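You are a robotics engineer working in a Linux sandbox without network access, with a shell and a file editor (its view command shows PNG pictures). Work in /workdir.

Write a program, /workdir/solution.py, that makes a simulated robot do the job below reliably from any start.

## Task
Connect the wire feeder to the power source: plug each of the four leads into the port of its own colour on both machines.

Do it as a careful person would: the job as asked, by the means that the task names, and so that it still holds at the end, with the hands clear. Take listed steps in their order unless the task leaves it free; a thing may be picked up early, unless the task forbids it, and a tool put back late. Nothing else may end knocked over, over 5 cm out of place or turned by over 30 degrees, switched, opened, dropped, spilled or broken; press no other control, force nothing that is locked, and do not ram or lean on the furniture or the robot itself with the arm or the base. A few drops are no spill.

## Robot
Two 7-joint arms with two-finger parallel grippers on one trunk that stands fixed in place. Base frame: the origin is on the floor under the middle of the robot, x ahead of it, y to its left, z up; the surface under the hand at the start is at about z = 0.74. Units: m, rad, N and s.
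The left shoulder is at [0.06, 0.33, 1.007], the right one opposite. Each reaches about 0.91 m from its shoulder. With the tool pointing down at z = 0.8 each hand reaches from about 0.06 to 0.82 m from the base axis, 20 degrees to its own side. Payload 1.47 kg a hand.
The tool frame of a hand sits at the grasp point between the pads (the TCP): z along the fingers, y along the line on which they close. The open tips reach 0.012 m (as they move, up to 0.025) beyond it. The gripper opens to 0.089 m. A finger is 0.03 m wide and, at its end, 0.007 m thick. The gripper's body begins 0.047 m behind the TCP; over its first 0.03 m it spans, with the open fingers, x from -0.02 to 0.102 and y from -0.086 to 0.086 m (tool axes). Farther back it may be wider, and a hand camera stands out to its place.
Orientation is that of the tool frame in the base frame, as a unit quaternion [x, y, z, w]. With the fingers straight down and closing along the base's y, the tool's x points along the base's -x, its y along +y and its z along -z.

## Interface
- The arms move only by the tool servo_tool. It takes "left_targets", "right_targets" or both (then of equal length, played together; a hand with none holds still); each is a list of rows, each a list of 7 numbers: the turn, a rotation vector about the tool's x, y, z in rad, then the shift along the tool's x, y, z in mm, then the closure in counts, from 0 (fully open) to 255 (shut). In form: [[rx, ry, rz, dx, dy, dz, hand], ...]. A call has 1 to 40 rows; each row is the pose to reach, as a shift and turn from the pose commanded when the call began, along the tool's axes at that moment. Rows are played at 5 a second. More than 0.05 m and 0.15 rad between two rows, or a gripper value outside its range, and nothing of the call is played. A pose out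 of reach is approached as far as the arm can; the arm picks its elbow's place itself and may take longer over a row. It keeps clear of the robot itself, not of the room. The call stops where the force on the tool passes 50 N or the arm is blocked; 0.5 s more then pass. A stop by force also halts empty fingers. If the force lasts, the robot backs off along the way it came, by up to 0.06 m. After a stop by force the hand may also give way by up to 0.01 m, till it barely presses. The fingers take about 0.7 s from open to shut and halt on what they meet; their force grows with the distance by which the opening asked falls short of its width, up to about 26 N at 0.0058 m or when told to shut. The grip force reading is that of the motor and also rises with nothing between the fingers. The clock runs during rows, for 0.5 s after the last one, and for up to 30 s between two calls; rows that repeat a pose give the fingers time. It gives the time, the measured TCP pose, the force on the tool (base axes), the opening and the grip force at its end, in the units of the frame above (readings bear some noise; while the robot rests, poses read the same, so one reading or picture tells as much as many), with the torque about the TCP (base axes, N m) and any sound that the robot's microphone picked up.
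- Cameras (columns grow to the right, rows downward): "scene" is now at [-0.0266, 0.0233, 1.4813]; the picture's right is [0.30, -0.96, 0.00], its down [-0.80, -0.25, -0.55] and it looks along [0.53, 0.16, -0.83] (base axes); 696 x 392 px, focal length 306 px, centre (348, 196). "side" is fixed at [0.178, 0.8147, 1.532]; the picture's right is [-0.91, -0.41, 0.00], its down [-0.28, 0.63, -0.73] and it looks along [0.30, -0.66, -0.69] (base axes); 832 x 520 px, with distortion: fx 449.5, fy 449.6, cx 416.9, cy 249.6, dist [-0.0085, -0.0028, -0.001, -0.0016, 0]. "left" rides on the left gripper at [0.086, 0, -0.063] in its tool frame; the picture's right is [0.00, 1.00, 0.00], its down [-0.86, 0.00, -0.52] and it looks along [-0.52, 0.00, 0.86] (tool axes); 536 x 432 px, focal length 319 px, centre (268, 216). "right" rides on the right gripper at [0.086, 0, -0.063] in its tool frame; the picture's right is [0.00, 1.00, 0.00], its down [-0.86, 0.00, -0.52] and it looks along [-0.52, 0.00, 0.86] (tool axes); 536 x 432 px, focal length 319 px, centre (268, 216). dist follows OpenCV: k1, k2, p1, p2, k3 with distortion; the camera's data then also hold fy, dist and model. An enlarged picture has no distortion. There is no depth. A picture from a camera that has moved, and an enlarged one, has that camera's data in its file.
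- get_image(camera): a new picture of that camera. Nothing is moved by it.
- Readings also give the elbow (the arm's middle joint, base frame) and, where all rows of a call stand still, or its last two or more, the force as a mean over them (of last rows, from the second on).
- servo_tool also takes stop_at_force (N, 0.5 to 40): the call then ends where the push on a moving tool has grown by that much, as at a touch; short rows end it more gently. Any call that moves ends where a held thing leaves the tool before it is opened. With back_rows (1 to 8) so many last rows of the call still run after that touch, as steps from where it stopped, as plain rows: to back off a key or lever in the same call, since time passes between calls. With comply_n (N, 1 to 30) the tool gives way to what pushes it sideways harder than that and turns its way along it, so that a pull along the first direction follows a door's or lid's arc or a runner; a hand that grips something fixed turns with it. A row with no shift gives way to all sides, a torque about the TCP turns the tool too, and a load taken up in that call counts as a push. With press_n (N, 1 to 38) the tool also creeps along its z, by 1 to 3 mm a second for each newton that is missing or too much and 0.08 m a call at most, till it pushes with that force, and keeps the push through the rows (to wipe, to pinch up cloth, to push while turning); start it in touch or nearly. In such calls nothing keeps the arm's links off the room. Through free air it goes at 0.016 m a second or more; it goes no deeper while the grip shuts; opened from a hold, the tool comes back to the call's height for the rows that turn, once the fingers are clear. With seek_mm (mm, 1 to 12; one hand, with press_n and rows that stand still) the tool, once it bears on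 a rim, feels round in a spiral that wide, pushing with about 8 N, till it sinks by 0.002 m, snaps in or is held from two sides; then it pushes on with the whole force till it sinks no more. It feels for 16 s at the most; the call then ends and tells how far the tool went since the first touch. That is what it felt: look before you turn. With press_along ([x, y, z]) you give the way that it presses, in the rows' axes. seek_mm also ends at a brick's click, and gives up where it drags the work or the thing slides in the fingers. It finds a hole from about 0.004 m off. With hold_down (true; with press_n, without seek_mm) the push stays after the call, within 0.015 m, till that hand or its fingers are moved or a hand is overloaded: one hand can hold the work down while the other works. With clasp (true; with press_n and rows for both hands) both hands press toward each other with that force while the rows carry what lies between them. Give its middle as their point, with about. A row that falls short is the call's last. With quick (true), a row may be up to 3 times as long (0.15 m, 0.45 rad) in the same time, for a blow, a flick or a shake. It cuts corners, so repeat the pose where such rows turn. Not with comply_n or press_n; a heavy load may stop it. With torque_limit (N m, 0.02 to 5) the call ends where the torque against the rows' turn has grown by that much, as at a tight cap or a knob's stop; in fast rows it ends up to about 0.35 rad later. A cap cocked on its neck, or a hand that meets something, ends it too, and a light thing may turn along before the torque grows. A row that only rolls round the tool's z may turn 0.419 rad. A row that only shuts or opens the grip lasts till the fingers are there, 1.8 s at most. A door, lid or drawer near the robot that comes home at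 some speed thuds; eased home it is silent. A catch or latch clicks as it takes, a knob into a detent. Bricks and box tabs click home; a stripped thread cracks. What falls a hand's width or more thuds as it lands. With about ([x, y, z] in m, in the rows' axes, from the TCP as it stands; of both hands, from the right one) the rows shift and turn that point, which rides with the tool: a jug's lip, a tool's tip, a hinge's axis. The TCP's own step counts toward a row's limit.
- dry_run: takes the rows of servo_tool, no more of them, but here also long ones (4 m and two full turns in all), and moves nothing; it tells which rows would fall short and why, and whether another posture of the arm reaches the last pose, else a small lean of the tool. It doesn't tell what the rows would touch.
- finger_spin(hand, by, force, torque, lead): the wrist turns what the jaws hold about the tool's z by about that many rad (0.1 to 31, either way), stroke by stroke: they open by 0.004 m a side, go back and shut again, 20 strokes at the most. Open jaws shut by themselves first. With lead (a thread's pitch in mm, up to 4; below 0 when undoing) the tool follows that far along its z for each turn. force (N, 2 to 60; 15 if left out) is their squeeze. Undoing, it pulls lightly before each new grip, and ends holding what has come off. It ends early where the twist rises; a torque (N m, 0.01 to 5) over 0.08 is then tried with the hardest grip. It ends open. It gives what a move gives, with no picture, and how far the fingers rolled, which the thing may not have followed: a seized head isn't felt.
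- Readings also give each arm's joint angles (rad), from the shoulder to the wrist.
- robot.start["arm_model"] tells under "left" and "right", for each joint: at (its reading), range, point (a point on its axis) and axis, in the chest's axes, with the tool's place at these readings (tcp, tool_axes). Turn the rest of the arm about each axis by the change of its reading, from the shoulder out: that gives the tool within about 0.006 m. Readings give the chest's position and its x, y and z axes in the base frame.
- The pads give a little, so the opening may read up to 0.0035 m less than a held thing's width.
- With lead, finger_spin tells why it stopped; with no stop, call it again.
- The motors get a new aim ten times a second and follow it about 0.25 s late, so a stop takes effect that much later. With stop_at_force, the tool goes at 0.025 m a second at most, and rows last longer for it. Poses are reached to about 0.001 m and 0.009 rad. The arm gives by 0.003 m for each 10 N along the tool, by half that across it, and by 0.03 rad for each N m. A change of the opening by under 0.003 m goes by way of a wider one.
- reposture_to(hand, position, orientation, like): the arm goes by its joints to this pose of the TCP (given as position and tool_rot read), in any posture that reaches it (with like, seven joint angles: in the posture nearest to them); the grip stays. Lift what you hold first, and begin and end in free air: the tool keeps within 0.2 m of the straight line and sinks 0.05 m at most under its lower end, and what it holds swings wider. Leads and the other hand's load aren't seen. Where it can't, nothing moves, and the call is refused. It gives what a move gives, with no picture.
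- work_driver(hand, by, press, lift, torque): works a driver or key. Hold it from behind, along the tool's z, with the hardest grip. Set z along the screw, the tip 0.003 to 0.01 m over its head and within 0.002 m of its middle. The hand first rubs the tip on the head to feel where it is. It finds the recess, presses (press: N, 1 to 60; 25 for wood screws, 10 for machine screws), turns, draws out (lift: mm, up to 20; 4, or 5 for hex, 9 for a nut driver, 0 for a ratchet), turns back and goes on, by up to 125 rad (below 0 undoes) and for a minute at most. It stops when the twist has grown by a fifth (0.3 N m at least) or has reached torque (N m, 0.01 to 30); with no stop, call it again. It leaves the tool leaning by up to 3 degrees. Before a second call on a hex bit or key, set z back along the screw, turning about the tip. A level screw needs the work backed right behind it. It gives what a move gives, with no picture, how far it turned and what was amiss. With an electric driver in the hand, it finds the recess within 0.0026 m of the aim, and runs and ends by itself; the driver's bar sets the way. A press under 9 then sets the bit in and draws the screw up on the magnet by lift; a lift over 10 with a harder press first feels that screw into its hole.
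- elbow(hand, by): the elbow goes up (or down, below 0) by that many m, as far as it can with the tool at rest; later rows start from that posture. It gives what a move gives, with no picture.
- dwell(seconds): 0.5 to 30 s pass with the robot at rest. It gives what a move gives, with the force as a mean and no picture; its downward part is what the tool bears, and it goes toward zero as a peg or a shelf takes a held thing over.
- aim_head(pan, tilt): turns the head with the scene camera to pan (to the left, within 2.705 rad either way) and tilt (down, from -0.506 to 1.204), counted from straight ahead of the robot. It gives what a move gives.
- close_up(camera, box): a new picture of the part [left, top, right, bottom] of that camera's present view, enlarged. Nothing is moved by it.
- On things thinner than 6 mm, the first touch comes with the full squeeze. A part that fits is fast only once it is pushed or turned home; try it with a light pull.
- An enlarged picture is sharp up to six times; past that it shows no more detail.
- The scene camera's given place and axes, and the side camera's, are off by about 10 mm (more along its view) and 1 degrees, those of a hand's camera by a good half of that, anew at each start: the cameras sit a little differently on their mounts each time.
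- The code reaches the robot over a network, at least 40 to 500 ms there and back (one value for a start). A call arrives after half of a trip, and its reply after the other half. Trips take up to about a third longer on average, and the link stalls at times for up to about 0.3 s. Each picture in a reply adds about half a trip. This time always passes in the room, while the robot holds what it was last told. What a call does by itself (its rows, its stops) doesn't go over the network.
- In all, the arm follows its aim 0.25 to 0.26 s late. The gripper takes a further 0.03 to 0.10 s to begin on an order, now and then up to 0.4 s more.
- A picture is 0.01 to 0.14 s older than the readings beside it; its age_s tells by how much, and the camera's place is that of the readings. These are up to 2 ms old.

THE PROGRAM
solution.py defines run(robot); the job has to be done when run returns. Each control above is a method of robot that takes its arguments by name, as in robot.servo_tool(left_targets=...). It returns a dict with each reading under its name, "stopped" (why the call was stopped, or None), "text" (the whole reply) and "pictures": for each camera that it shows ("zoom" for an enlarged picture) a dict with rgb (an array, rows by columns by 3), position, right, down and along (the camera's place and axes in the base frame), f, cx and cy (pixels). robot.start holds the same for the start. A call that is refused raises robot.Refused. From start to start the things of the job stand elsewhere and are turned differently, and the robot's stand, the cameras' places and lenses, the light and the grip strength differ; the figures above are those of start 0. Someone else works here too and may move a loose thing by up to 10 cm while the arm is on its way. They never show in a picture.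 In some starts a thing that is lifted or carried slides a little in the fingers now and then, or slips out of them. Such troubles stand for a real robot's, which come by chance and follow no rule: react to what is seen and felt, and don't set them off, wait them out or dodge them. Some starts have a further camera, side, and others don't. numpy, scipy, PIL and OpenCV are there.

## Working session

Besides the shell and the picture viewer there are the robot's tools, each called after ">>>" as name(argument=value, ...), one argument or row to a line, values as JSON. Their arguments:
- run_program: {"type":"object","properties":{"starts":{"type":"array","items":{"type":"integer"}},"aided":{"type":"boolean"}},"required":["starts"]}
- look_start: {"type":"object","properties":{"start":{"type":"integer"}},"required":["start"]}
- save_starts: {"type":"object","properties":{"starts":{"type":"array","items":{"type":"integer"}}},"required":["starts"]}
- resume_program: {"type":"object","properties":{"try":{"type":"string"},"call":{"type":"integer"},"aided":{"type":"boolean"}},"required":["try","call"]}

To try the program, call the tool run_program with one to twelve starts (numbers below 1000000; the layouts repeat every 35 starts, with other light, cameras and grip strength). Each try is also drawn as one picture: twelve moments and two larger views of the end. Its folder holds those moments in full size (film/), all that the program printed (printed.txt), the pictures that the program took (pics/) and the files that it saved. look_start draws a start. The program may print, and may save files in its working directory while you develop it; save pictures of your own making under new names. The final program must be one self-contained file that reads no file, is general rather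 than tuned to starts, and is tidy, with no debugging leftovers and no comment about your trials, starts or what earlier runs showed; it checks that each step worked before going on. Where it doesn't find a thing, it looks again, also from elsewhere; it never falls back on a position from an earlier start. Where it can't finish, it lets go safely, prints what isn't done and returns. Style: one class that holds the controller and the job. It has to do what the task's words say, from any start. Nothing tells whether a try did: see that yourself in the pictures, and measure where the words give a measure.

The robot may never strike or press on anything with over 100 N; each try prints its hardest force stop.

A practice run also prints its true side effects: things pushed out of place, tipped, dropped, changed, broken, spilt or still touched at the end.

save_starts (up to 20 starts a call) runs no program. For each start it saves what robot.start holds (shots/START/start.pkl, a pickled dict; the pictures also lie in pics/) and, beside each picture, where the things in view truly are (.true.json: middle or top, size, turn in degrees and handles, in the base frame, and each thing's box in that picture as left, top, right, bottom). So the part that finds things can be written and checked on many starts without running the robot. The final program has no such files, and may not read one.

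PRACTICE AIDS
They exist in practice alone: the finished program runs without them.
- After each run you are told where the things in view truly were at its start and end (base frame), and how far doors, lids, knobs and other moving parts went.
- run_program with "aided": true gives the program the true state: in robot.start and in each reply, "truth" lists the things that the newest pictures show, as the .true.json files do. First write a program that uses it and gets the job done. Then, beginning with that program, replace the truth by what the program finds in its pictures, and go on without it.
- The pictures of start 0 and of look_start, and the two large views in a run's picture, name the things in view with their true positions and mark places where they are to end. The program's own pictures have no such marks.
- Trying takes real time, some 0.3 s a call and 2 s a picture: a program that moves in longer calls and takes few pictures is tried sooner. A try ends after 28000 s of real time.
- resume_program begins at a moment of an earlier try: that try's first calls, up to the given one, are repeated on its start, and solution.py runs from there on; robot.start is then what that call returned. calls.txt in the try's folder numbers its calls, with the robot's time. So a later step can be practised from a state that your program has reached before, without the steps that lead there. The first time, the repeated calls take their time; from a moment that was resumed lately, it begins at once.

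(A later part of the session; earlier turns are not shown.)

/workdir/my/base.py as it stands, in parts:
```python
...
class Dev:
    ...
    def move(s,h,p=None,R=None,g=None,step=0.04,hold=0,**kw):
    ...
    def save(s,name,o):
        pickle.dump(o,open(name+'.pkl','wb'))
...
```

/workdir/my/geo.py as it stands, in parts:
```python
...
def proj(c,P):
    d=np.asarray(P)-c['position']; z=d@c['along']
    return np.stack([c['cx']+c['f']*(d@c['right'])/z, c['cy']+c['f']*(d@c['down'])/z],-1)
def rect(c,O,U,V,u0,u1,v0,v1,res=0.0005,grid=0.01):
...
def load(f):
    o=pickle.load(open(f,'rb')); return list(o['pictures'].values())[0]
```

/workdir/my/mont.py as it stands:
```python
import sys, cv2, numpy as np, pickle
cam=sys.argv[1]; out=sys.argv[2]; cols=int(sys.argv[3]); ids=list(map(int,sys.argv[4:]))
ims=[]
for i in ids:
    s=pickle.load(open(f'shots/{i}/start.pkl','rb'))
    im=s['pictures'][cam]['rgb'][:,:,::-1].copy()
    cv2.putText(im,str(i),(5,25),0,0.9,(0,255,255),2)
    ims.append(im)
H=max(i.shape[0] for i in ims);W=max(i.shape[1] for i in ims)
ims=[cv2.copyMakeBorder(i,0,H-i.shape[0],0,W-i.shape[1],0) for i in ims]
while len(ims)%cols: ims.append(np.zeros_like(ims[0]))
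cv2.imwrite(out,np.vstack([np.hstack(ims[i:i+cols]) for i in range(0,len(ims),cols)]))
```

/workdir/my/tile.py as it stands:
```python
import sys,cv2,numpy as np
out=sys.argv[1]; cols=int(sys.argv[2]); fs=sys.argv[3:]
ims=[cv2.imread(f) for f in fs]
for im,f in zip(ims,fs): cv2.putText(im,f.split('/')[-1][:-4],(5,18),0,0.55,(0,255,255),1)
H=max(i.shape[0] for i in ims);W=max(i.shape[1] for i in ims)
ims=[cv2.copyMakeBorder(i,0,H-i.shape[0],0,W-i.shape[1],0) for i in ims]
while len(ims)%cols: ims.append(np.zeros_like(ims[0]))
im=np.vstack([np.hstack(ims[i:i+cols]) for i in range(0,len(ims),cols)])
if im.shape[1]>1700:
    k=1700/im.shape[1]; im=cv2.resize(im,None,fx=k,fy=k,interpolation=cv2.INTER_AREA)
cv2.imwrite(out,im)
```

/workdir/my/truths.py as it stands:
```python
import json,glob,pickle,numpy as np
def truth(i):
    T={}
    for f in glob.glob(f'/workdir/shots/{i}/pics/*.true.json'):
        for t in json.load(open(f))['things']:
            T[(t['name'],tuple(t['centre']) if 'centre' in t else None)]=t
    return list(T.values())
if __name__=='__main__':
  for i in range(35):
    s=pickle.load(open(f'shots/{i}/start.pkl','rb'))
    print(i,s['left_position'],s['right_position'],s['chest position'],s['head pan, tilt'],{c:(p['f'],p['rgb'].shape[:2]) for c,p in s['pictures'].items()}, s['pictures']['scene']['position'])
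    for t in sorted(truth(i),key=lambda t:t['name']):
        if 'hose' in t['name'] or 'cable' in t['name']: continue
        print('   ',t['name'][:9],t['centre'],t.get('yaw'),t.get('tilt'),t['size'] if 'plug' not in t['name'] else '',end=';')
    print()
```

>>> run_program(
  starts=[0],
)

```text
start 0: the program ran to its end; ended at 44 s after 26 calls; force stops 0; side effects: none; picture: runs/004_start0/film.png
truly, at the start (base frame, m): blue water hose middle [0.282, 0.185, 0.744]; blue plug middle [0.242, 0.484, 0.747], turned 8.0 degrees; blue plug middle [0.322, -0.114, 0.747], turned -172.0 degrees; yellow gas hose middle [0.446, 0.205, 0.743]; yellow plug middle [0.442, 0.507, 0.747], turned 0.0 degrees; yellow plug middle [0.441, -0.097, 0.747], turned 173.0 degrees; black power cable middle [0.403, 0.117, 0.746]; black plug middle [0.408, 0.42, 0.749], turned -1.0 degrees; black plug middle [0.415, -0.186, 0.749], turned -173.0 degrees; red return hose middle [0.414, 0.013, 0.745]; red plug middle [0.468, 0.308, 0.748], turned -16.0 degrees; red plug middle [0.366, -0.285, 0.747], turned 172.0 degrees; wire feeder middle [0.708, -0.037, 0.835], turned -108.0 degrees
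truly, at the end (base frame, m): blue water hose middle [0.282, 0.185, 0.744]; blue plug middle [0.242, 0.484, 0.747], turned 8.0 degrees; blue plug middle [0.322, -0.114, 0.747], turned -172.0 degrees; yellow gas hose middle [0.446, 0.205, 0.743]; yellow plug middle [0.442, 0.507, 0.747], turned 0.0 degrees; yellow plug middle [0.441, -0.097, 0.747], turned 173.0 degrees; black power cable middle [0.403, 0.117, 0.746]; black plug middle [0.408, 0.42, 0.749], turned -1.0 degrees; black plug middle [0.415, -0.186, 0.749], turned -173.0 degrees; red return hose middle [0.414, 0.013, 0.745]; red plug middle [0.468, 0.308, 0.748], turned -16.0 degrees; red plug middle [0.366, -0.285, 0.747], turned 172.0 degrees; power source middle [0.71, 0.308, 0.855], turned -91.0 degrees; wire feeder middle [0.708, -0.037, 0.835], turned -108.0 degrees
hest axes: [[1.0, 0.0, 0.0], [0.0, 1.0, 0.0], [0.0, 0.0, 1.0]]
head pan, tilt: [0.3, 0.984]
move left [0.4 0.3 0.9] -> [0.4002, 0.3, 0.8996] rot err [ 0.  0. -0.] F [0.3, 1.1, 0.6] T [-0.02, 0.02, 0.02] w 0.0188 0.1 q [-0.96, -0.634, 0.99, 2.559, 0.604, 1.054, 1.169] None t 19.7 []
move left [0.4 0.3 0.9] -> [0.4005, 0.3, 0.8993] rot err [0.     0.     0.0028] F [-0.1, 0.2, 0.3] T [0.01, -0.01, 0.0] w 0.0887 0.1 q [-0.96, -0.632, 0.991, 2.559, 0.604, 1.051, 1.169] None t 23.9 []
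move left [0.4 0.3 0.9] -> [0.4005, 0.3, 0.8993] rot err [0.     0.     0.0028] F [-0.3, 1.2, 0.7] T [0.01, 0.02, 0.01] w 0.0718 0.1 q [-0.96, -0.632, 0.991, 2.559, 0.604, 1.051, 1.169] None t 25.7 []
move left [0.4 0.3 0.9] -> [0.4005, 0.3, 0.8993] rot err [0.     0.     0.0028] F [-0.5, 0.0, -0.2] T [0.01, -0.01, -0.03] w 0.0536 0.1 q [-0.96, -0.632, 0.991, 2.559, 0.604, 1.051, 1.169] None t 27.6 []
move left [0.4 0.3 0.9] -> [0.4005, 0.3, 0.8993] rot err [0.     0.     0.0028] F [-0.3, -0.1, -0.5] T [0.04, -0.02, 0.01] w 0.0436 0.1 q [-0.96, -0.632, 0.991, 2.559, 0.604, 1.051, 1.169] None t 29.4 []
move left [0.4 0.3 0.9] -> [0.4005, 0.3, 0.8993] rot err [0.     0.     0.0028] F [0.4, 0.5, -1.0] T [-0.03, -0.01, -0.02] w 0.0326 0.1 q [-0.96, -0.632, 0.991, 2.559, 0.604, 1.051, 1.169] None t 31.3 []
move left [0.4 0.3 0.9] -> [0.4005, 0.3, 0.8993] rot err [0.     0.     0.0028] F [0.1, -0.2, 0.5] T [-0.04, 0.02, 0.05] w 0.0257 0.1 q [-0.96, -0.632, 0.991, 2.559, 0.604, 1.051, 1.169] None t 33.1 []
move left [0.4 0.3 0.9] -> [0.4005, 0.3, 0.8993] rot err [0.     0.     0.0028] F [-0.5, 0.0, 0.4] T [0.02, -0.01, -0.01] w 0.0118 0.0 q [-0.96, -0.632, 0.991, 2.559, 0.604, 1.051, 1.169] None t 34.9 []
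move left [0.4 0.3 0.9] -> [0.4005, 0.3, 0.8993] rot err [0.     0.     0.0028] F [0.3, 0.5, 0.1] T [0.02, -0.01, 0.0] w 0.0056 0.0 q [-0.96, -0.632, 0.991, 2.559, 0.604, 1.051, 1.169] None t 36.8 []
move left [0.4 0.3 0.9] -> [0.4005, 0.3, 0.8993] rot err [0.     0.     0.0028] F [0.2, -0.1, -0.4] T [-0.02, -0.03, 0.02] w 0.0 20.8 q [-0.96, -0.632, 0.991, 2.559, 0.604, 1.051, 1.169] None t 38.6 []
move left [0.4 0.3 0.9] -> [0.4005, 0.3, 0.8993] rot err [0.     0.     0.0028] F [0.7, -0.4, -0.8] T [-0.01, 0.01, -0.03] w 0.0371 0.1 q [-0.96, -0.632, 0.991, 2.559, 0.604, 1.051, 1.169] None t 40.6 []
{'stopped': None, 'text': 'every row is in reach', 'every row is in reach': '', 'pictures': {}}
{'stopped': None, 'text': 'every row is in reach', 'every row is in reach': '', 'pictures': {}}
```

```bash
cd /workdir; grep -E "joint angles|allow" runs/004_start0/printed.txt; cat > my/a.py <<'E'
import sys; sys.path.insert(0,'my')
from geo import *
D='runs/004_start0/'
b=load(D+'b.pkl'); c=load(D+'c.pkl'); d=load(D+'d.pkl')
O=np.array([0.4,0.3,0.9])
ims=[rect(x,O,[1,0,0],[0,0,-1],-0.12,0.13,-0.27,0.04,res=0.00045) for x in (b,c,d)]
cv2.imwrite('my/t.png',np.hstack(ims))
E
python3 my/a.py
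```

```text
left_joint angles: [1.346, -0.805, -0.492, 1.967, -0.368, 1.894, -2.274]
right_joint angles: [-0.935, -0.642, 0.74, 1.876, 0.422, 1.752, -0.524]
left_joint angles: [-0.634, -0.674, 0.436, 2.023, 0.271, 1.742, -0.241]
right_joint angles: [-0.935, -0.642, 0.74, 1.876, 0.422, 1.752, -0.524]
left_joint angles: [-0.656, -0.476, 0.719, 2.585, 0.377, 0.96, -0.216]
right_joint angles: [0.201, -0.391, 0.075, 2.416, 1.18, 1.131, 1.283]
```

View /workdir/my/t.png

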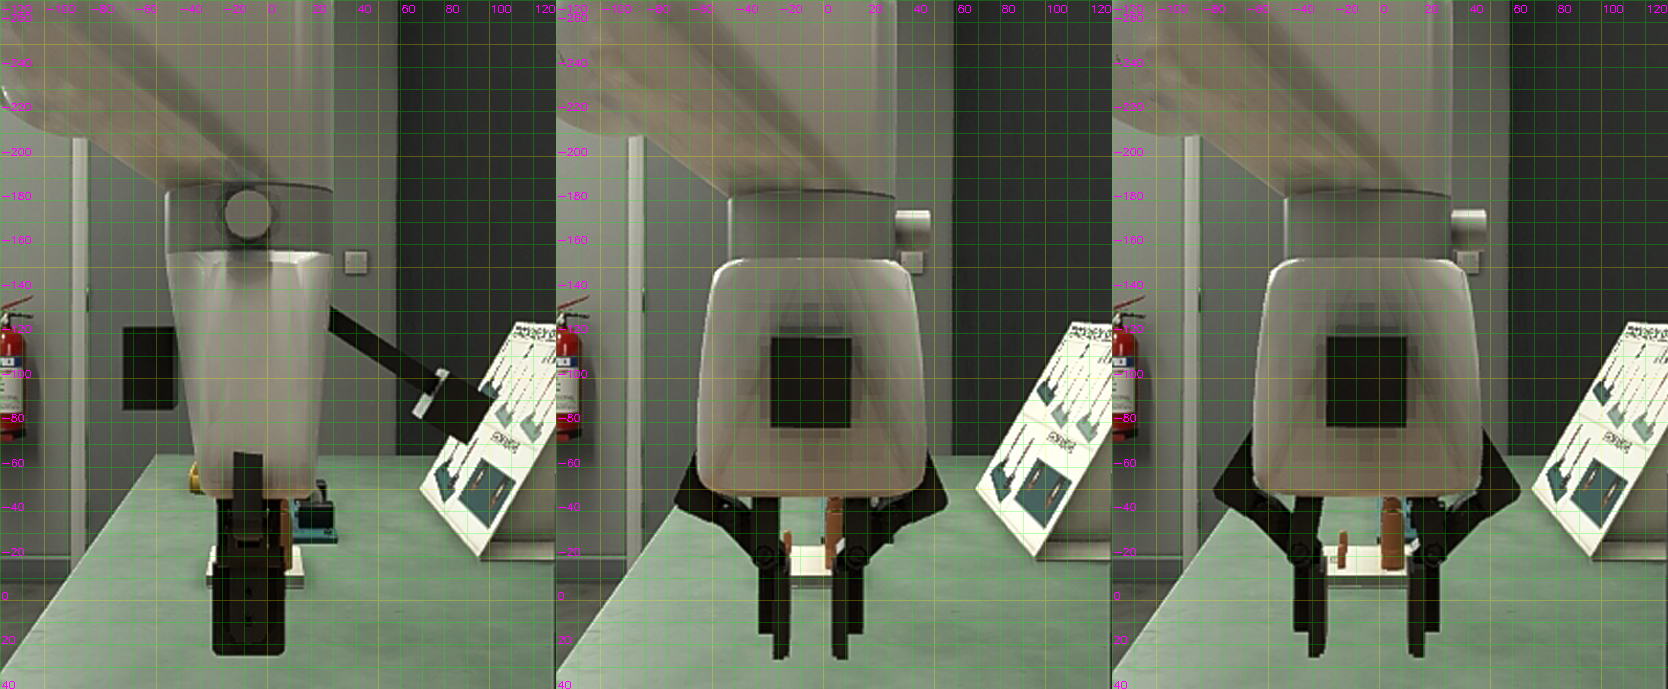

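```bash
cd /workdir; cat > my/a.py <<'E'
import sys; sys.path.insert(0,'my')
from geo import *
D='runs/003_start0/'
e=load(D+'e.pkl'); f=load(D+'f.pkl'); c=load(D+'c.pkl')
ims=[]
for cam,cen,yaw in ((e,[0.71,0.308],-91),(f,[0.708,-0.037],-108)):
    a=np.radians(yaw+90); n=np.array([np.cos(a),np.sin(a),0]); r=np.array([n[1],-n[0],0])
    O=np.array([*cen,0.74])-n*0.125
    ims.append(rect(cam,O,r,[0,0,-1],-0.16,0.16,-0.2,0.02,res=0.0004))
a=np.radians(90-16); n=np.array([np.cos(a),np.sin(a),0]); r=np.array([n[1],-n[0],0])
i1=rect(e,[0.468,0.308,0.748],n,r,-0.04,0.04,-0.015,0.015,res=0.0001)
a=np.radians(90-1); n=np.array([np.cos(a),np.sin(a),0]); r=np.array([n[1],-n[0],0])
i2=rect(c,[0.408,0.42,0.749],n,r,-0.04,0.04,-0.015,0.015,res=0.0001)
cv2.imwrite('my/t.png',np.vstack([np.hstack(ims),np.hstack([i1,i2])]))
E
python3 my/a.py
```

```text
(no output)
```

View /workdir/my/t.png

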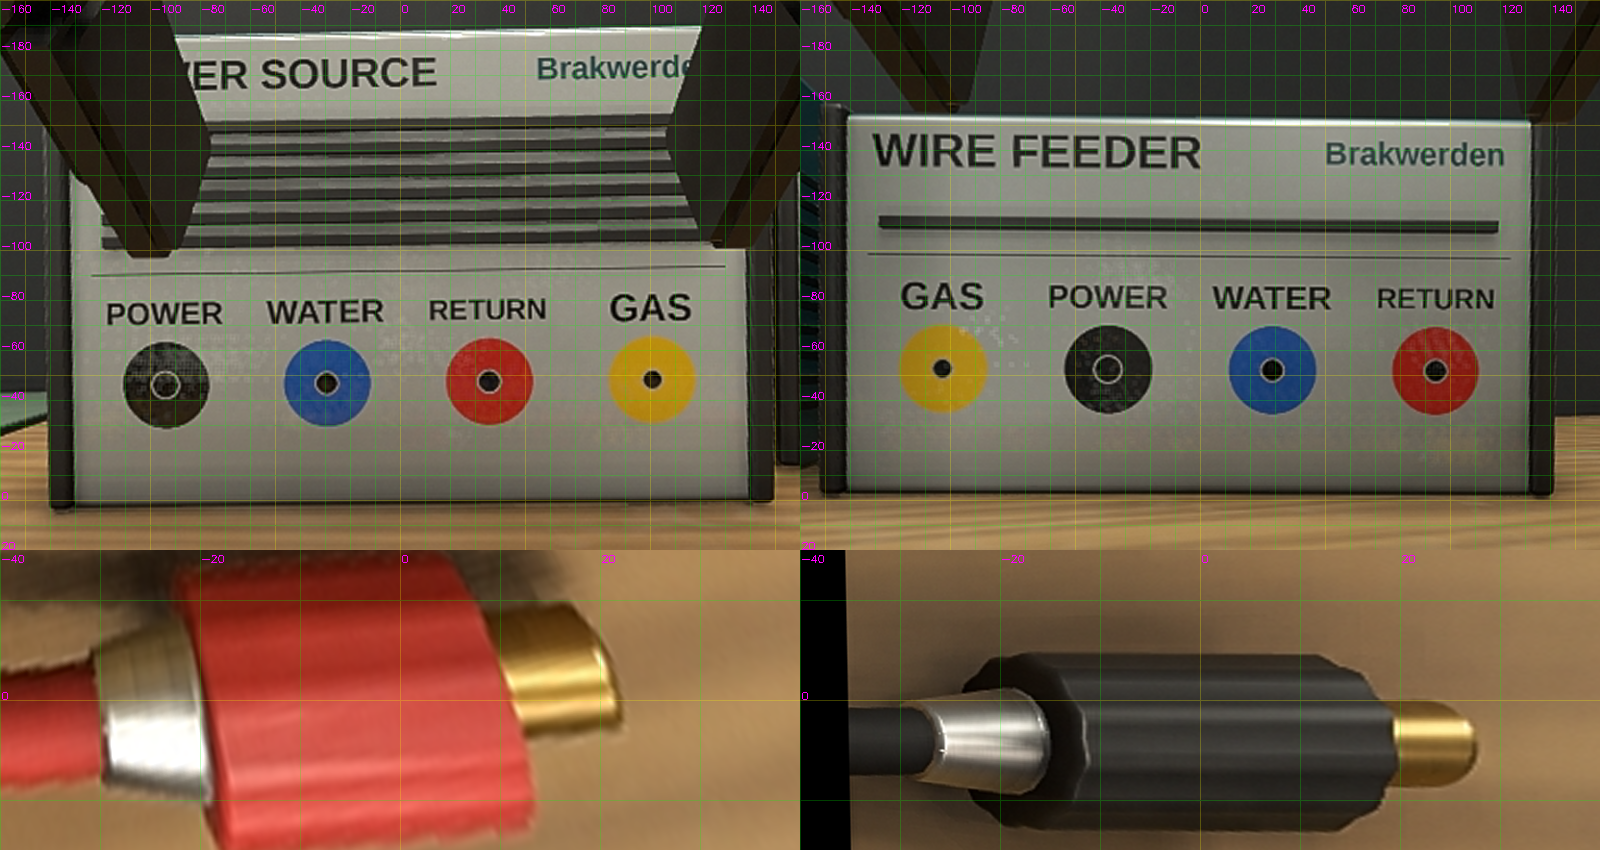

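```bash
cd /workdir; cat >> my/base.py <<'E'
def top(yaw,pitch):
    return Rot.from_euler('z',yaw).as_matrix()@Rot.from_euler('y',-pitch).as_matrix()@np.diag([1.,-1,-1])
def rp(d,h,p,R,like=None):
    kw={} if like is None else {'like':like}
    o=d.r.reposture_to(hand=h,position=list(map(float,p)),orientation=[float(x) for x in Rot.from_matrix(R).as_quat()],**kw)
    d.p[h]=np.array(p,float); d.R[h]=R
    print('rp',o[h+'_joint angles'])
def extra(o):
    print('   ',[l for l in o['text'].split('\n') if not l.startswith(('left_','right_','chest','head','clock','left j','right j'))])
E
cat my/base.py > solution.py; cat >> solution.py <<'E'
def run(robot):
    d=Dev(robot); h='left'
    def pic(name,cam='left'):
        o=robot.get_image(camera=cam); d.save(name,o)
        print(name,[(t['name'],t['centre'],t['yaw'],t['tilt']) for t in o['truth'] if t['name']=='black plug'])
    rp(d,'right',[0.40,-0.25,1.15],top(0.3,0))
    rp(d,'left',[0.35,0.3,1.15],top(0,0))
    th=np.radians(55)
    a=np.radians(89); u=np.array([np.cos(a),np.sin(a),0]); c=np.array([0.408,0.42,0.749])
    R=top(a,th); C1=c-0.005*u; C1[2]=0.741
    p=C1-R@[-0.015,0,0.0247]
    d.move(h,p+[0,0,0.06],R,g=170); pic('a')
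    d.move(h,p,step=0.01,stop_at_force=6); pic('b')
    d.move(h,g=255,hold=2); pic('c')
    cin=R.T@(c-p)
    d.move(h,p+[0,0,0.06],step=0.015); pic('d')
    a=np.radians(-1); n=np.array([np.cos(a),np.sin(a),0]); l=np.array([-n[1],n[0],0])
    port=np.array([0.71,0.308,0.79])-0.13*n+0.096*l
    R=top(a,th)
    at=lambda gap: port-n*(0.027+gap)-R@cin
    d.move(h,at(0.05)+[0,0,0.01],R); pic('e')
    d.move(h,at(0.01),R,step=0.01); pic('f')
    d.move('right',[0.47,0.17,0.84],top(np.pi/2-0.2,1.35)); pic('g','right'); pic('g2','side')
    o=d.move(h,at(-0.014),step=0.002,stop_at_force=4); extra(o); pic('h'); pic('h2','right')
    o=d.move(h,hold=4,press_n=20,seek_mm=5,press_along=[float(x) for x in R.T@n]); extra(o); pic('i'); pic('i2','right')
    o=d.move(h,d.p[h]-0.004*n,step=0.0005,stop_at_force=25); extra(o); pic('j')
    o=d.move(h,g=170,hold=2); extra(o)
    d.move(h,d.p[h]-0.06*R[:,2],step=0.01); pic('k'); pic('k2','right')
E
```

```text
(no output)
```

>>> run_program(
  starts=[0],
  aided=true,
)

```text
start 0: the program ran to its end; ended at 46 s after 29 calls; force stops 0; side effects: none; picture: runs/005_start0/film.png
truly, at the start (base frame, m): blue water hose middle [0.282, 0.185, 0.744]; blue plug middle [0.242, 0.484, 0.747], turned 8.0 degrees; blue plug middle [0.322, -0.114, 0.747], turned -172.0 degrees; yellow gas hose middle [0.446, 0.205, 0.743]; yellow plug middle [0.442, 0.507, 0.747], turned 0.0 degrees; yellow plug middle [0.441, -0.097, 0.747], turned 173.0 degrees; black power cable middle [0.403, 0.117, 0.746]; black plug middle [0.408, 0.42, 0.749], turned -1.0 degrees; black plug middle [0.415, -0.186, 0.749], turned -173.0 degrees; red return hose middle [0.414, 0.013, 0.745]; red plug middle [0.468, 0.308, 0.748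], turned -16.0 degrees; red plug middle [0.366, -0.285, 0.747], turned 172.0 degrees; wire feeder middle [0.708, -0.037, 0.835], turned -108.0 degrees
truly, at the end (base frame, m): blue water hose middle [0.282, 0.185, 0.744]; blue plug middle [0.242, 0.484, 0.747], turned 8.0 degrees; blue plug middle [0.322, -0.114, 0.747], turned -172.0 degrees; yellow gas hose middle [0.446, 0.205, 0.743]; yellow plug middle [0.442, 0.507, 0.747], turned 0.0 degrees; black power cable middle [0.428, 0.191, 0.755]; black plug middle [0.568, 0.407, 0.79], turned -89.0 degrees; red return hose middle [0.415, 0.015, 0.745]; red plug middle [0.468, 0.311, 0.748], turned -16.0 degrees; power source middle [0.71, 0.308, 0.855], turned -91.0 degrees; wire feeder middle [0.708, -0.037, 0.835], turned -108.0 degrees
t [0.5521 0.4068 0.8085] -> [0.5408, 0.407, 0.8082] rot err [ 0.0016 -0.0013 -0.0031] F [-0.9, 0.3, 0.2] T [0.01, -0.01, 0.12] w 0.018 25.7 q [-2.651, -0.791, 2.271, 2.618, -0.515, -1.222, 0.586] stopped in row 9 (left hand): the force on the tool changed by as much as was asked; the commanded pose now lies on the row's line, as far along as the tool got t 32.9 []
    ["stopped in row 9 (left hand): the force on the tool changed by as much as was asked; the commanded pose now lies on the row's line, as far along as the tool got"]
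h [('black plug', [0.557, 0.407, 0.789], -90.0, 90), ('black plug', [0.404, -0.11, 0.749], -172.0, 90)]
h2 [('black plug', [0.556, 0.406, 0.789], -90.0, 90), ('black plug', [0.404, -0.11, 0.749], -172.0, 90)]
move left [0.5408 0.407  0.8082] -> [0.5527, 0.4072, 0.8097] rot err [ 0.0025 -0.0174 -0.005 ] F [-0.7, 1.0, -1.0] T [0.01, -0.1, -0.01] w 0.0173 26.2 q [-2.644, -0.778, 2.26, 2.581, -0.541, -1.164, 0.614] stopped in row 5 (left hand): it sank and bears again, or is held from two sides; the commanded pose is now the measured one t 36.8 []
    ['the left tool went since the first touch: [0.0116, 0.0001, 0.0008]', 'heard: snap', 'stopped in row 5 (left hand): it sank and bears again, or is held from two sides; the commanded pose is now the measured one']
i [('black plug', [0.568, 0.407, 0.79], -90.0, 89), ('black plug', [0.405, -0.105, 0.749], -175.0, 90)]
i2 [('black plug', [0.568, 0.407, 0.79], -90.0, 89), ('black plug', [0.405, -0.105, 0.749], -175.0, 90)]
move left [0.5487 0.4073 0.8097] -> [0.5527, 0.4072, 0.8096] rot err [ 0.0025 -0.0156 -0.0049] F [7.3, 0.1, -3.2] T [-0.04, -0.1, 0.05] w 0.0173 25.8 q [-2.644, -0.782, 2.26, 2.581, -0.539, -1.169, 0.614] None t 40.6 []
    []
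j [('black plug', [0.568, 0.407, 0.79], -90.0, 90), ('black plug', [0.405, -0.105, 0.749], -175.0, 90)]
move left [0.5487 0.4073 0.8097] -> [0.5528, 0.4072, 0.8097] rot err [ 0.0043 -0.0174 -0.004 ] F [0.3, -0.1, 0.3] T [-0.01, 0.04, 0.0] w 0.0298 0.1 q [-2.644, -0.78, 2.258, 2.581, -0.541, -1.166, 0.616] None t 43.0 []
    []
move left [0.4996 0.4081 0.8441] -> [0.5001, 0.4085, 0.8439] rot err [ 0.0043 -0.0174 -0.004 ] F [-0.3, -0.3, 0.2] T [-0.03, 0.04, -0.01] w 0.0298 0.1 q [-2.546, -0.616, 2.093, 2.779, -0.637, -1.183, 0.541] None t 45.1 []
k [('black plug', [0.568, 0.407, 0.79], -89.0, 90), ('black plug', [0.405, -0.105, 0.749], -175.0, 90)]
k2 [('black plug', [0.568, 0.407, 0.79], -89.0, 90), ('black plug', [0.405, -0.105, 0.749], -175.0, 90)]
```

```bash
cd /workdir; head -20 runs/005_start0/printed.txt | cut -c1-330; cd runs/005_start0/pics; ls *.png; python3 /workdir/my/tile.py /workdir/my/t.png 4 $(ls *_left.png *_right.png | grep -v 000_)
```

```text
rp [-0.941, -0.642, 0.742, 1.873, 0.424, 1.756, -0.525]
rp [-0.635, -0.672, 0.438, 2.021, 0.271, 1.74, -0.236]
move left [0.4077 0.4034 0.8275] -> [0.4073, 0.4041, 0.8274] rot err [-0.0003  0.0034 -0.0033] F [-0.5, 0.0, 0.0] T [0.0, 0.01, -0.01] w 0.0297 0.0 q [-1.295, -1.372, 1.775, 2.573, 0.641, 0.817, 1.379] None t 10.1 []
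a [('black plug', [0.408, 0.42, 0.749], -1.0, 90), ('black plug', [0.415, -0.186, 0.749], -173.0, 87)]
move left [0.4077 0.4034 0.7675] -> [0.4065, 0.4038, 0.7677] rot err [-0.0023  0.0015 -0.0027] F [0.8, -0.7, 0.0] T [0.0, 0.03, -0.02] w 0.0297 0.0 q [-1.368, -1.391, 1.958, 2.536, 0.733, 0.726, 1.447] None t 13.8 []
b [('black plug', [0.408, 0.42, 0.749], -1.0, 90), ('black plug', [0.415, -0.186, 0.749], -173.0, 87)]
move left [0.4077 0.4034 0.7675] -> [0.4063, 0.4038, 0.7678] rot err [-0.0023  0.0015 -0.0027] F [1.0, 0.7, 0.6] T [-0.02, 0.0, 0.02] w 0.0176 25.6 q [-1.367, -1.389, 1.958, 2.536, 0.733, 0.726, 1.447] None t 16.3 []
c [('black plug', [0.407, 0.42, 0.749], 0.0, 90), ('black plug', [0.416, -0.186, 0.75], -173.0, 87)]
move left [0.4077 0.4034 0.8275] -> [0.4075, 0.4028, 0.8262] rot err [-0.0017 -0.0004 -0.0008] F [-0.2, 0.5, -0.6] T [0.01, -0.02, 0.02] w 0.0176 25.7 q [-1.293, -1.374, 1.778, 2.573, 0.649, 0.817, 1.374] None t 18.4 []
d [('black plug', [0.408, 0.419, 0.807], 0.0, 90), ('black plug', [0.415, -0.181, 0.75], -174.0, 88)]
move left [0.4881 0.4079 0.8185] -> [0.4879, 0.406, 0.8184] rot err [ 0.0017  0.0005 -0.0031] F [0.0, -0.9, -0.5] T [-0.03, 0.01, 0.07] w 0.018 26.4 q [-2.623, -0.756, 2.213, 2.787, -0.538, -1.339, 0.518] None t 22.7 []
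e [('black plug', [0.504, 0.406, 0.799], -90.0, 90), ('black plug', [0.405, -0.112, 0.749], -170.0, 90)]
move left [0.5281 0.4072 0.8085] -> [0.5289, 0.4067, 0.8099] rot err [ 0.0016 -0.0013 -0.0031] F [0.1, -0.7, -0.3] T [-0.02, -0.02, 0.05] w 0.018 26.2 q [-2.649, -0.78, 2.264, 2.656, -0.517, -1.246, 0.567] None t 25.0 []
f [('black plug', [0.544, 0.406, 0.791], -90.0, 90), ('black plug', [0.404, -0.11, 0.749], -172.0, 90)]
move right [0.47 0.17 0.84] -> [0.4693, 0.1698, 0.8404] rot err [ 0.0017 -0.0021  0.0026] F [-0.6, -0.8, -1.0] T [0.01, -0.01, -0.02] w 0.0887 0.0 q [-1.567, -0.885, 2.199, 2.114, 2.588, 1.351, -2.347] None t 29.1 []
g [('black plug', [0.544, 0.406, 0.791], -90.0, 90), ('black plug', [0.404, -0.11, 0.749], -172.0, 90)]
g2 [('black plug', [0.544, 0.406, 0.791], -90.0, 90), ('black plug', [0.404, -0.11, 0.749], -172.0, 90)]
move left [0.5521 0.4068 0.8085] -> [0.5408, 0.407, 0.8082] rot err [ 0.0016 -0.0013 -0.0031] F [-0.9, 0.3, 0.2] T [0.01, -0.01, 0.12] w 0.018 25.7 q [-2.651, -0.791, 2.271, 2.618, -0.515, -1.222, 0.586] stopped in row 9 (left hand): the force on the tool changed by as much as was asked; the commanded pose now lies on the row's 
    ["stopped in row 9 (left hand): the force on the tool changed by as much as was asked; the commanded pose now lies on the row's line, as far along as the tool got"]
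h [('black plug', [0.557, 0.407, 0.789], -90.0, 90), ('black plug', [0.404, -0.11, 0.749], -172.0, 90)]
000_left.png
000_right.png
000_scene.png
000_side.png
005_left.png
008_left.png
010_left.png
012_left.png
015_left.png
017_left.png
020_right.png
021_side.png
023_left.png
024_right.png
027_left.png
028_right.png
030_left.png
034_left.png
035_right.png
```

View /workdir/my/t.png

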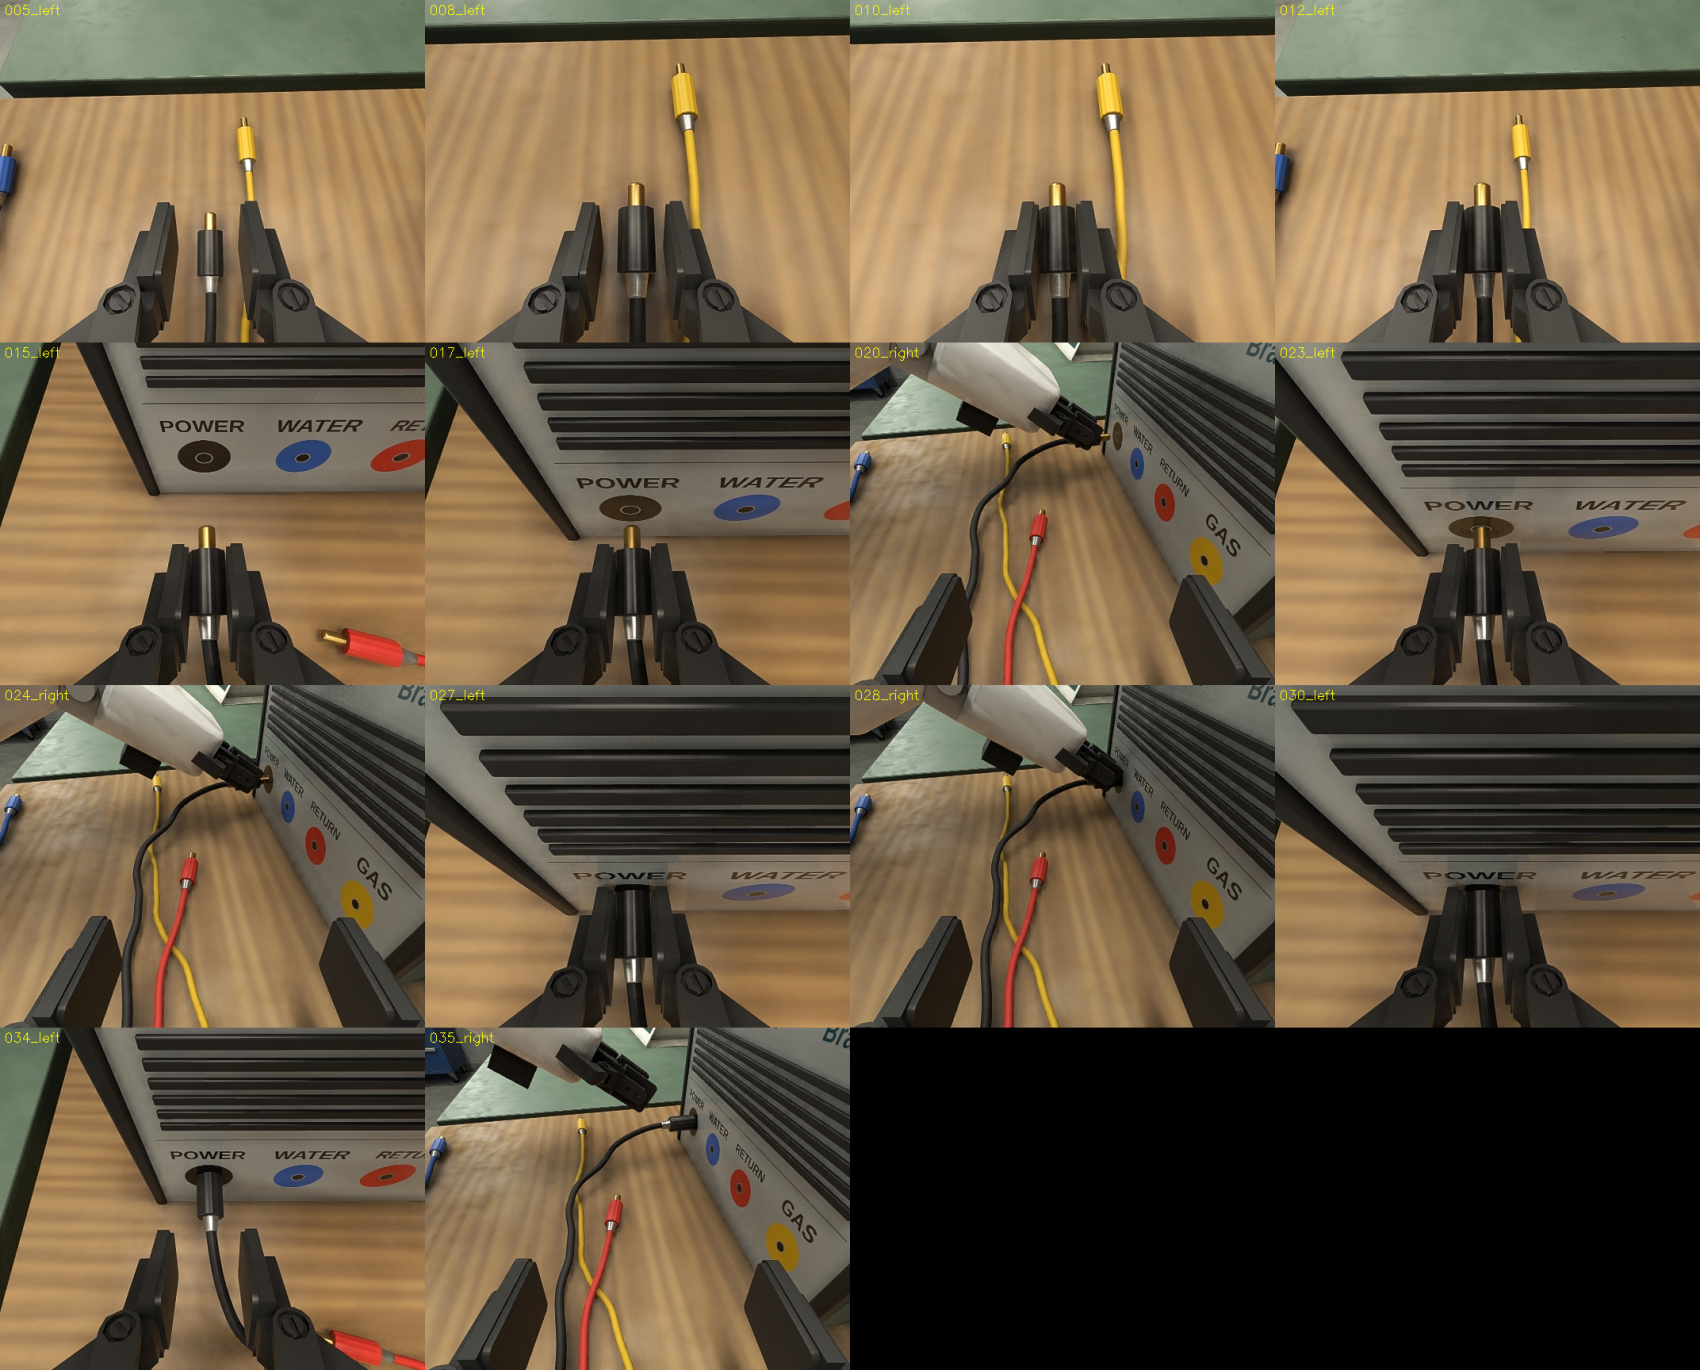

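```bash
cd /workdir; python3 -c "import matplotlib; print(matplotlib.__version__)"; cat > my/a.py <<'E'
import sys; sys.path.insert(0,'my')
from geo import *
from truths import truth
for i in range(0,35,2):
    s=pickle.load(open(f'shots/{i}/start.pkl','rb'))
    for cn in ('left','right'):
        c=s['pictures'][cn]; out={}
        for t in truth(i):
            if 'plug' in t['name']:
                u,v=proj(c,t['centre'])
                if 12<u<524 and 12<v<280:
                    w=c['rgb'][int(v)-11:int(v)+12,int(u)-11:int(u)+12].reshape(-1,3).astype(float)+4
                    k=t['name'].split()[0]; L=np.log(w)
                    sc={'red':L[:,0]-L[:,1],'blue':L[:,2]-L[:,0],'yellow':L[:,1]-L[:,2],'black':-L.sum(1)}[k]
                    out[k]=np.median(w[np.argsort(-sc)[:100]],0).astype(int)-4
        tb=np.median(c['rgb'][60:160,150:400].reshape(-1,3),0).astype(int)
        print(i,cn[0],'T',tb,*[f'{k[:3]}{out[k]}' for k in sorted(out)])
E
python3 my/a.py; python3 my/mont.py left my/m1.png 4 3 7 15 17 19 20 31 32; python3 -c "
import cv2;i=cv2.imread('my/m1.png');cv2.imwrite('my/m1.png',cv2.resize(i,None,fx=.75,fy=.75,interpolation=cv2.INTER_AREA))"
```

```text
0 l T [160 129  90] bla[44 37 28] blu[ 60 106 182] red[199  70  55] yel[211 167  43]
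0 r T [151 121  84] bla[40 33 22] red[199  59  47] yel[201 162  51]
2 l T [186 150 113] bla[59 47 41] blu[ 73 108 191] red[228  72  60] yel[255 215  72]
2 r T [175 141 105] bla[52 44 35] blu[ 72 108 188] red[186  69  54] yel[217 178  64]
4 l T [178 141 104] bla[69 61 55] blu[ 79 116 196] red[220  83  73] yel[224 176  59]
4 r T [191 148 111] bla[53 46 39] red[235  85  71] yel[223 174  62]
6 l T [177 144 108] bla[54 46 37] blu[ 58  93 172] red[209  81  68] yel[235 194  68]
6 r T [140 111  81] bla[43 30 26] blu[ 57  98 175] red[181  56  46] yel[189 147  39]
8 l T [150 124  91] bla[44 39 34] blu[ 42  73 134] red[186  73  60] yel[192 156  49]
8 r T [178 144 105] bla[62 54 42] blu[ 64  97 166] red[210  80  59] yel[234 191  71]
10 l T [161 129  95] bla[35 31 28] red[191  64  56] yel[168 131  39]
10 r T [212 169 127] bla[79 68 57] blu[ 76 108 187] red[234  95  81] yel[226 179  72]
12 l T [178 145 114] bla[50 44 33] blu[ 67 104 194] red[192  70  63] yel[206 164  59]
12 r T [185 151 118] bla[67 59 53] blu[ 66 104 190] red[212  94  79] yel[225 189  94]
14 l T [182 145 108] bla[52 46 37] blu[ 68 101 180] red[209  65  52] yel[219 172  48]
14 r T [192 149 104] bla[73 58 40] blu[ 68  99 169] red[212  74  57] yel[220 169  60]
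16 l T [151 122  92] bla[36 32 29] blu[ 37  61 115] red[232  69  59] yel[227 180  61]
16 r T [141 123  95] bla[33 32 26] blu[ 36  67 131] red[185  68  58] yel[154 127  30]
18 l T [116  99  76] bla[29 28 26] red[115  41  36] yel[142 121  42]
18 r T [136 113  90] bla[30 28 25] blu[ 51  90 172] red[185  58  51]
20 l T [173 139 106] bla[38 32 27] blu[ 61 105 196] red[216  65  55] yel[215 173  52]
20 r T [162 132  98] bla[46 42 33] blu[ 57  89 157] red[193  66  55] yel[186 147  42]
22 l T [172 149 117] bla[70 66 58] blu[ 59 109 205] red[220  77  67] yel[219 190  90]
22 r T [200 170 134] bla[73 68 62] blu[ 74 113 202] red[222  90  79] yel[215 178  64]
24 l T [150 127  93] bla[41 38 32] red[177  66  55] yel[185 152  47]
24 r T [173 136  99] bla[50 43 35] blu[ 66 114 197] red[192  62  52] yel[205 159  47]
26 l T [137 111  82] bla[52 48 41] blu[ 45  73 132] red[161  58  50] yel[191 155  42]
26 r T [165 141 108] bla[46 43 35] blu[ 51  92 176] red[213  72  64] yel[202 170  59]
28 l T [149 124  94] bla[47 41 28] blu[ 69 103 177] red[201  62  52] yel[194 159  41]
28 r T [161 140 110] bla[70 63 52] blu[ 61 105 196] red[183  90  72] yel[199 172  72]
30 l T [161 134  97] bla[62 59 50] blu[ 57  80 139] red[215  71  58] yel[236 193  54]
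30 r T [150 124  91] bla[46 42 36] blu[ 52  92 163] red[173  61  51] yel[200 163  54]
32 l T [141 117  95] bla[52 47 44] blu[ 67  98 180] red[163  60  53] yel[164 135  50]
32 r T [122  97  79] bla[28 25 22] red[146  45  45] yel[158 128  43]
34 l T [177 145 109] bla[75 69 59] red[204  89  76] yel[187 149  43]
34 r T [149 135 106] bla[29 29 26] blu[ 41  88 173] red[173  54  47] yel[145 127  40]Traceback (most recent call last):
  File "<string>", line 1, in <module>
    import matplotlib; print(matplotlib.__version__)
    ^^^^^^^^^^^^^^^^^
ModuleNotFoundError: No module named 'matplotlib'
```

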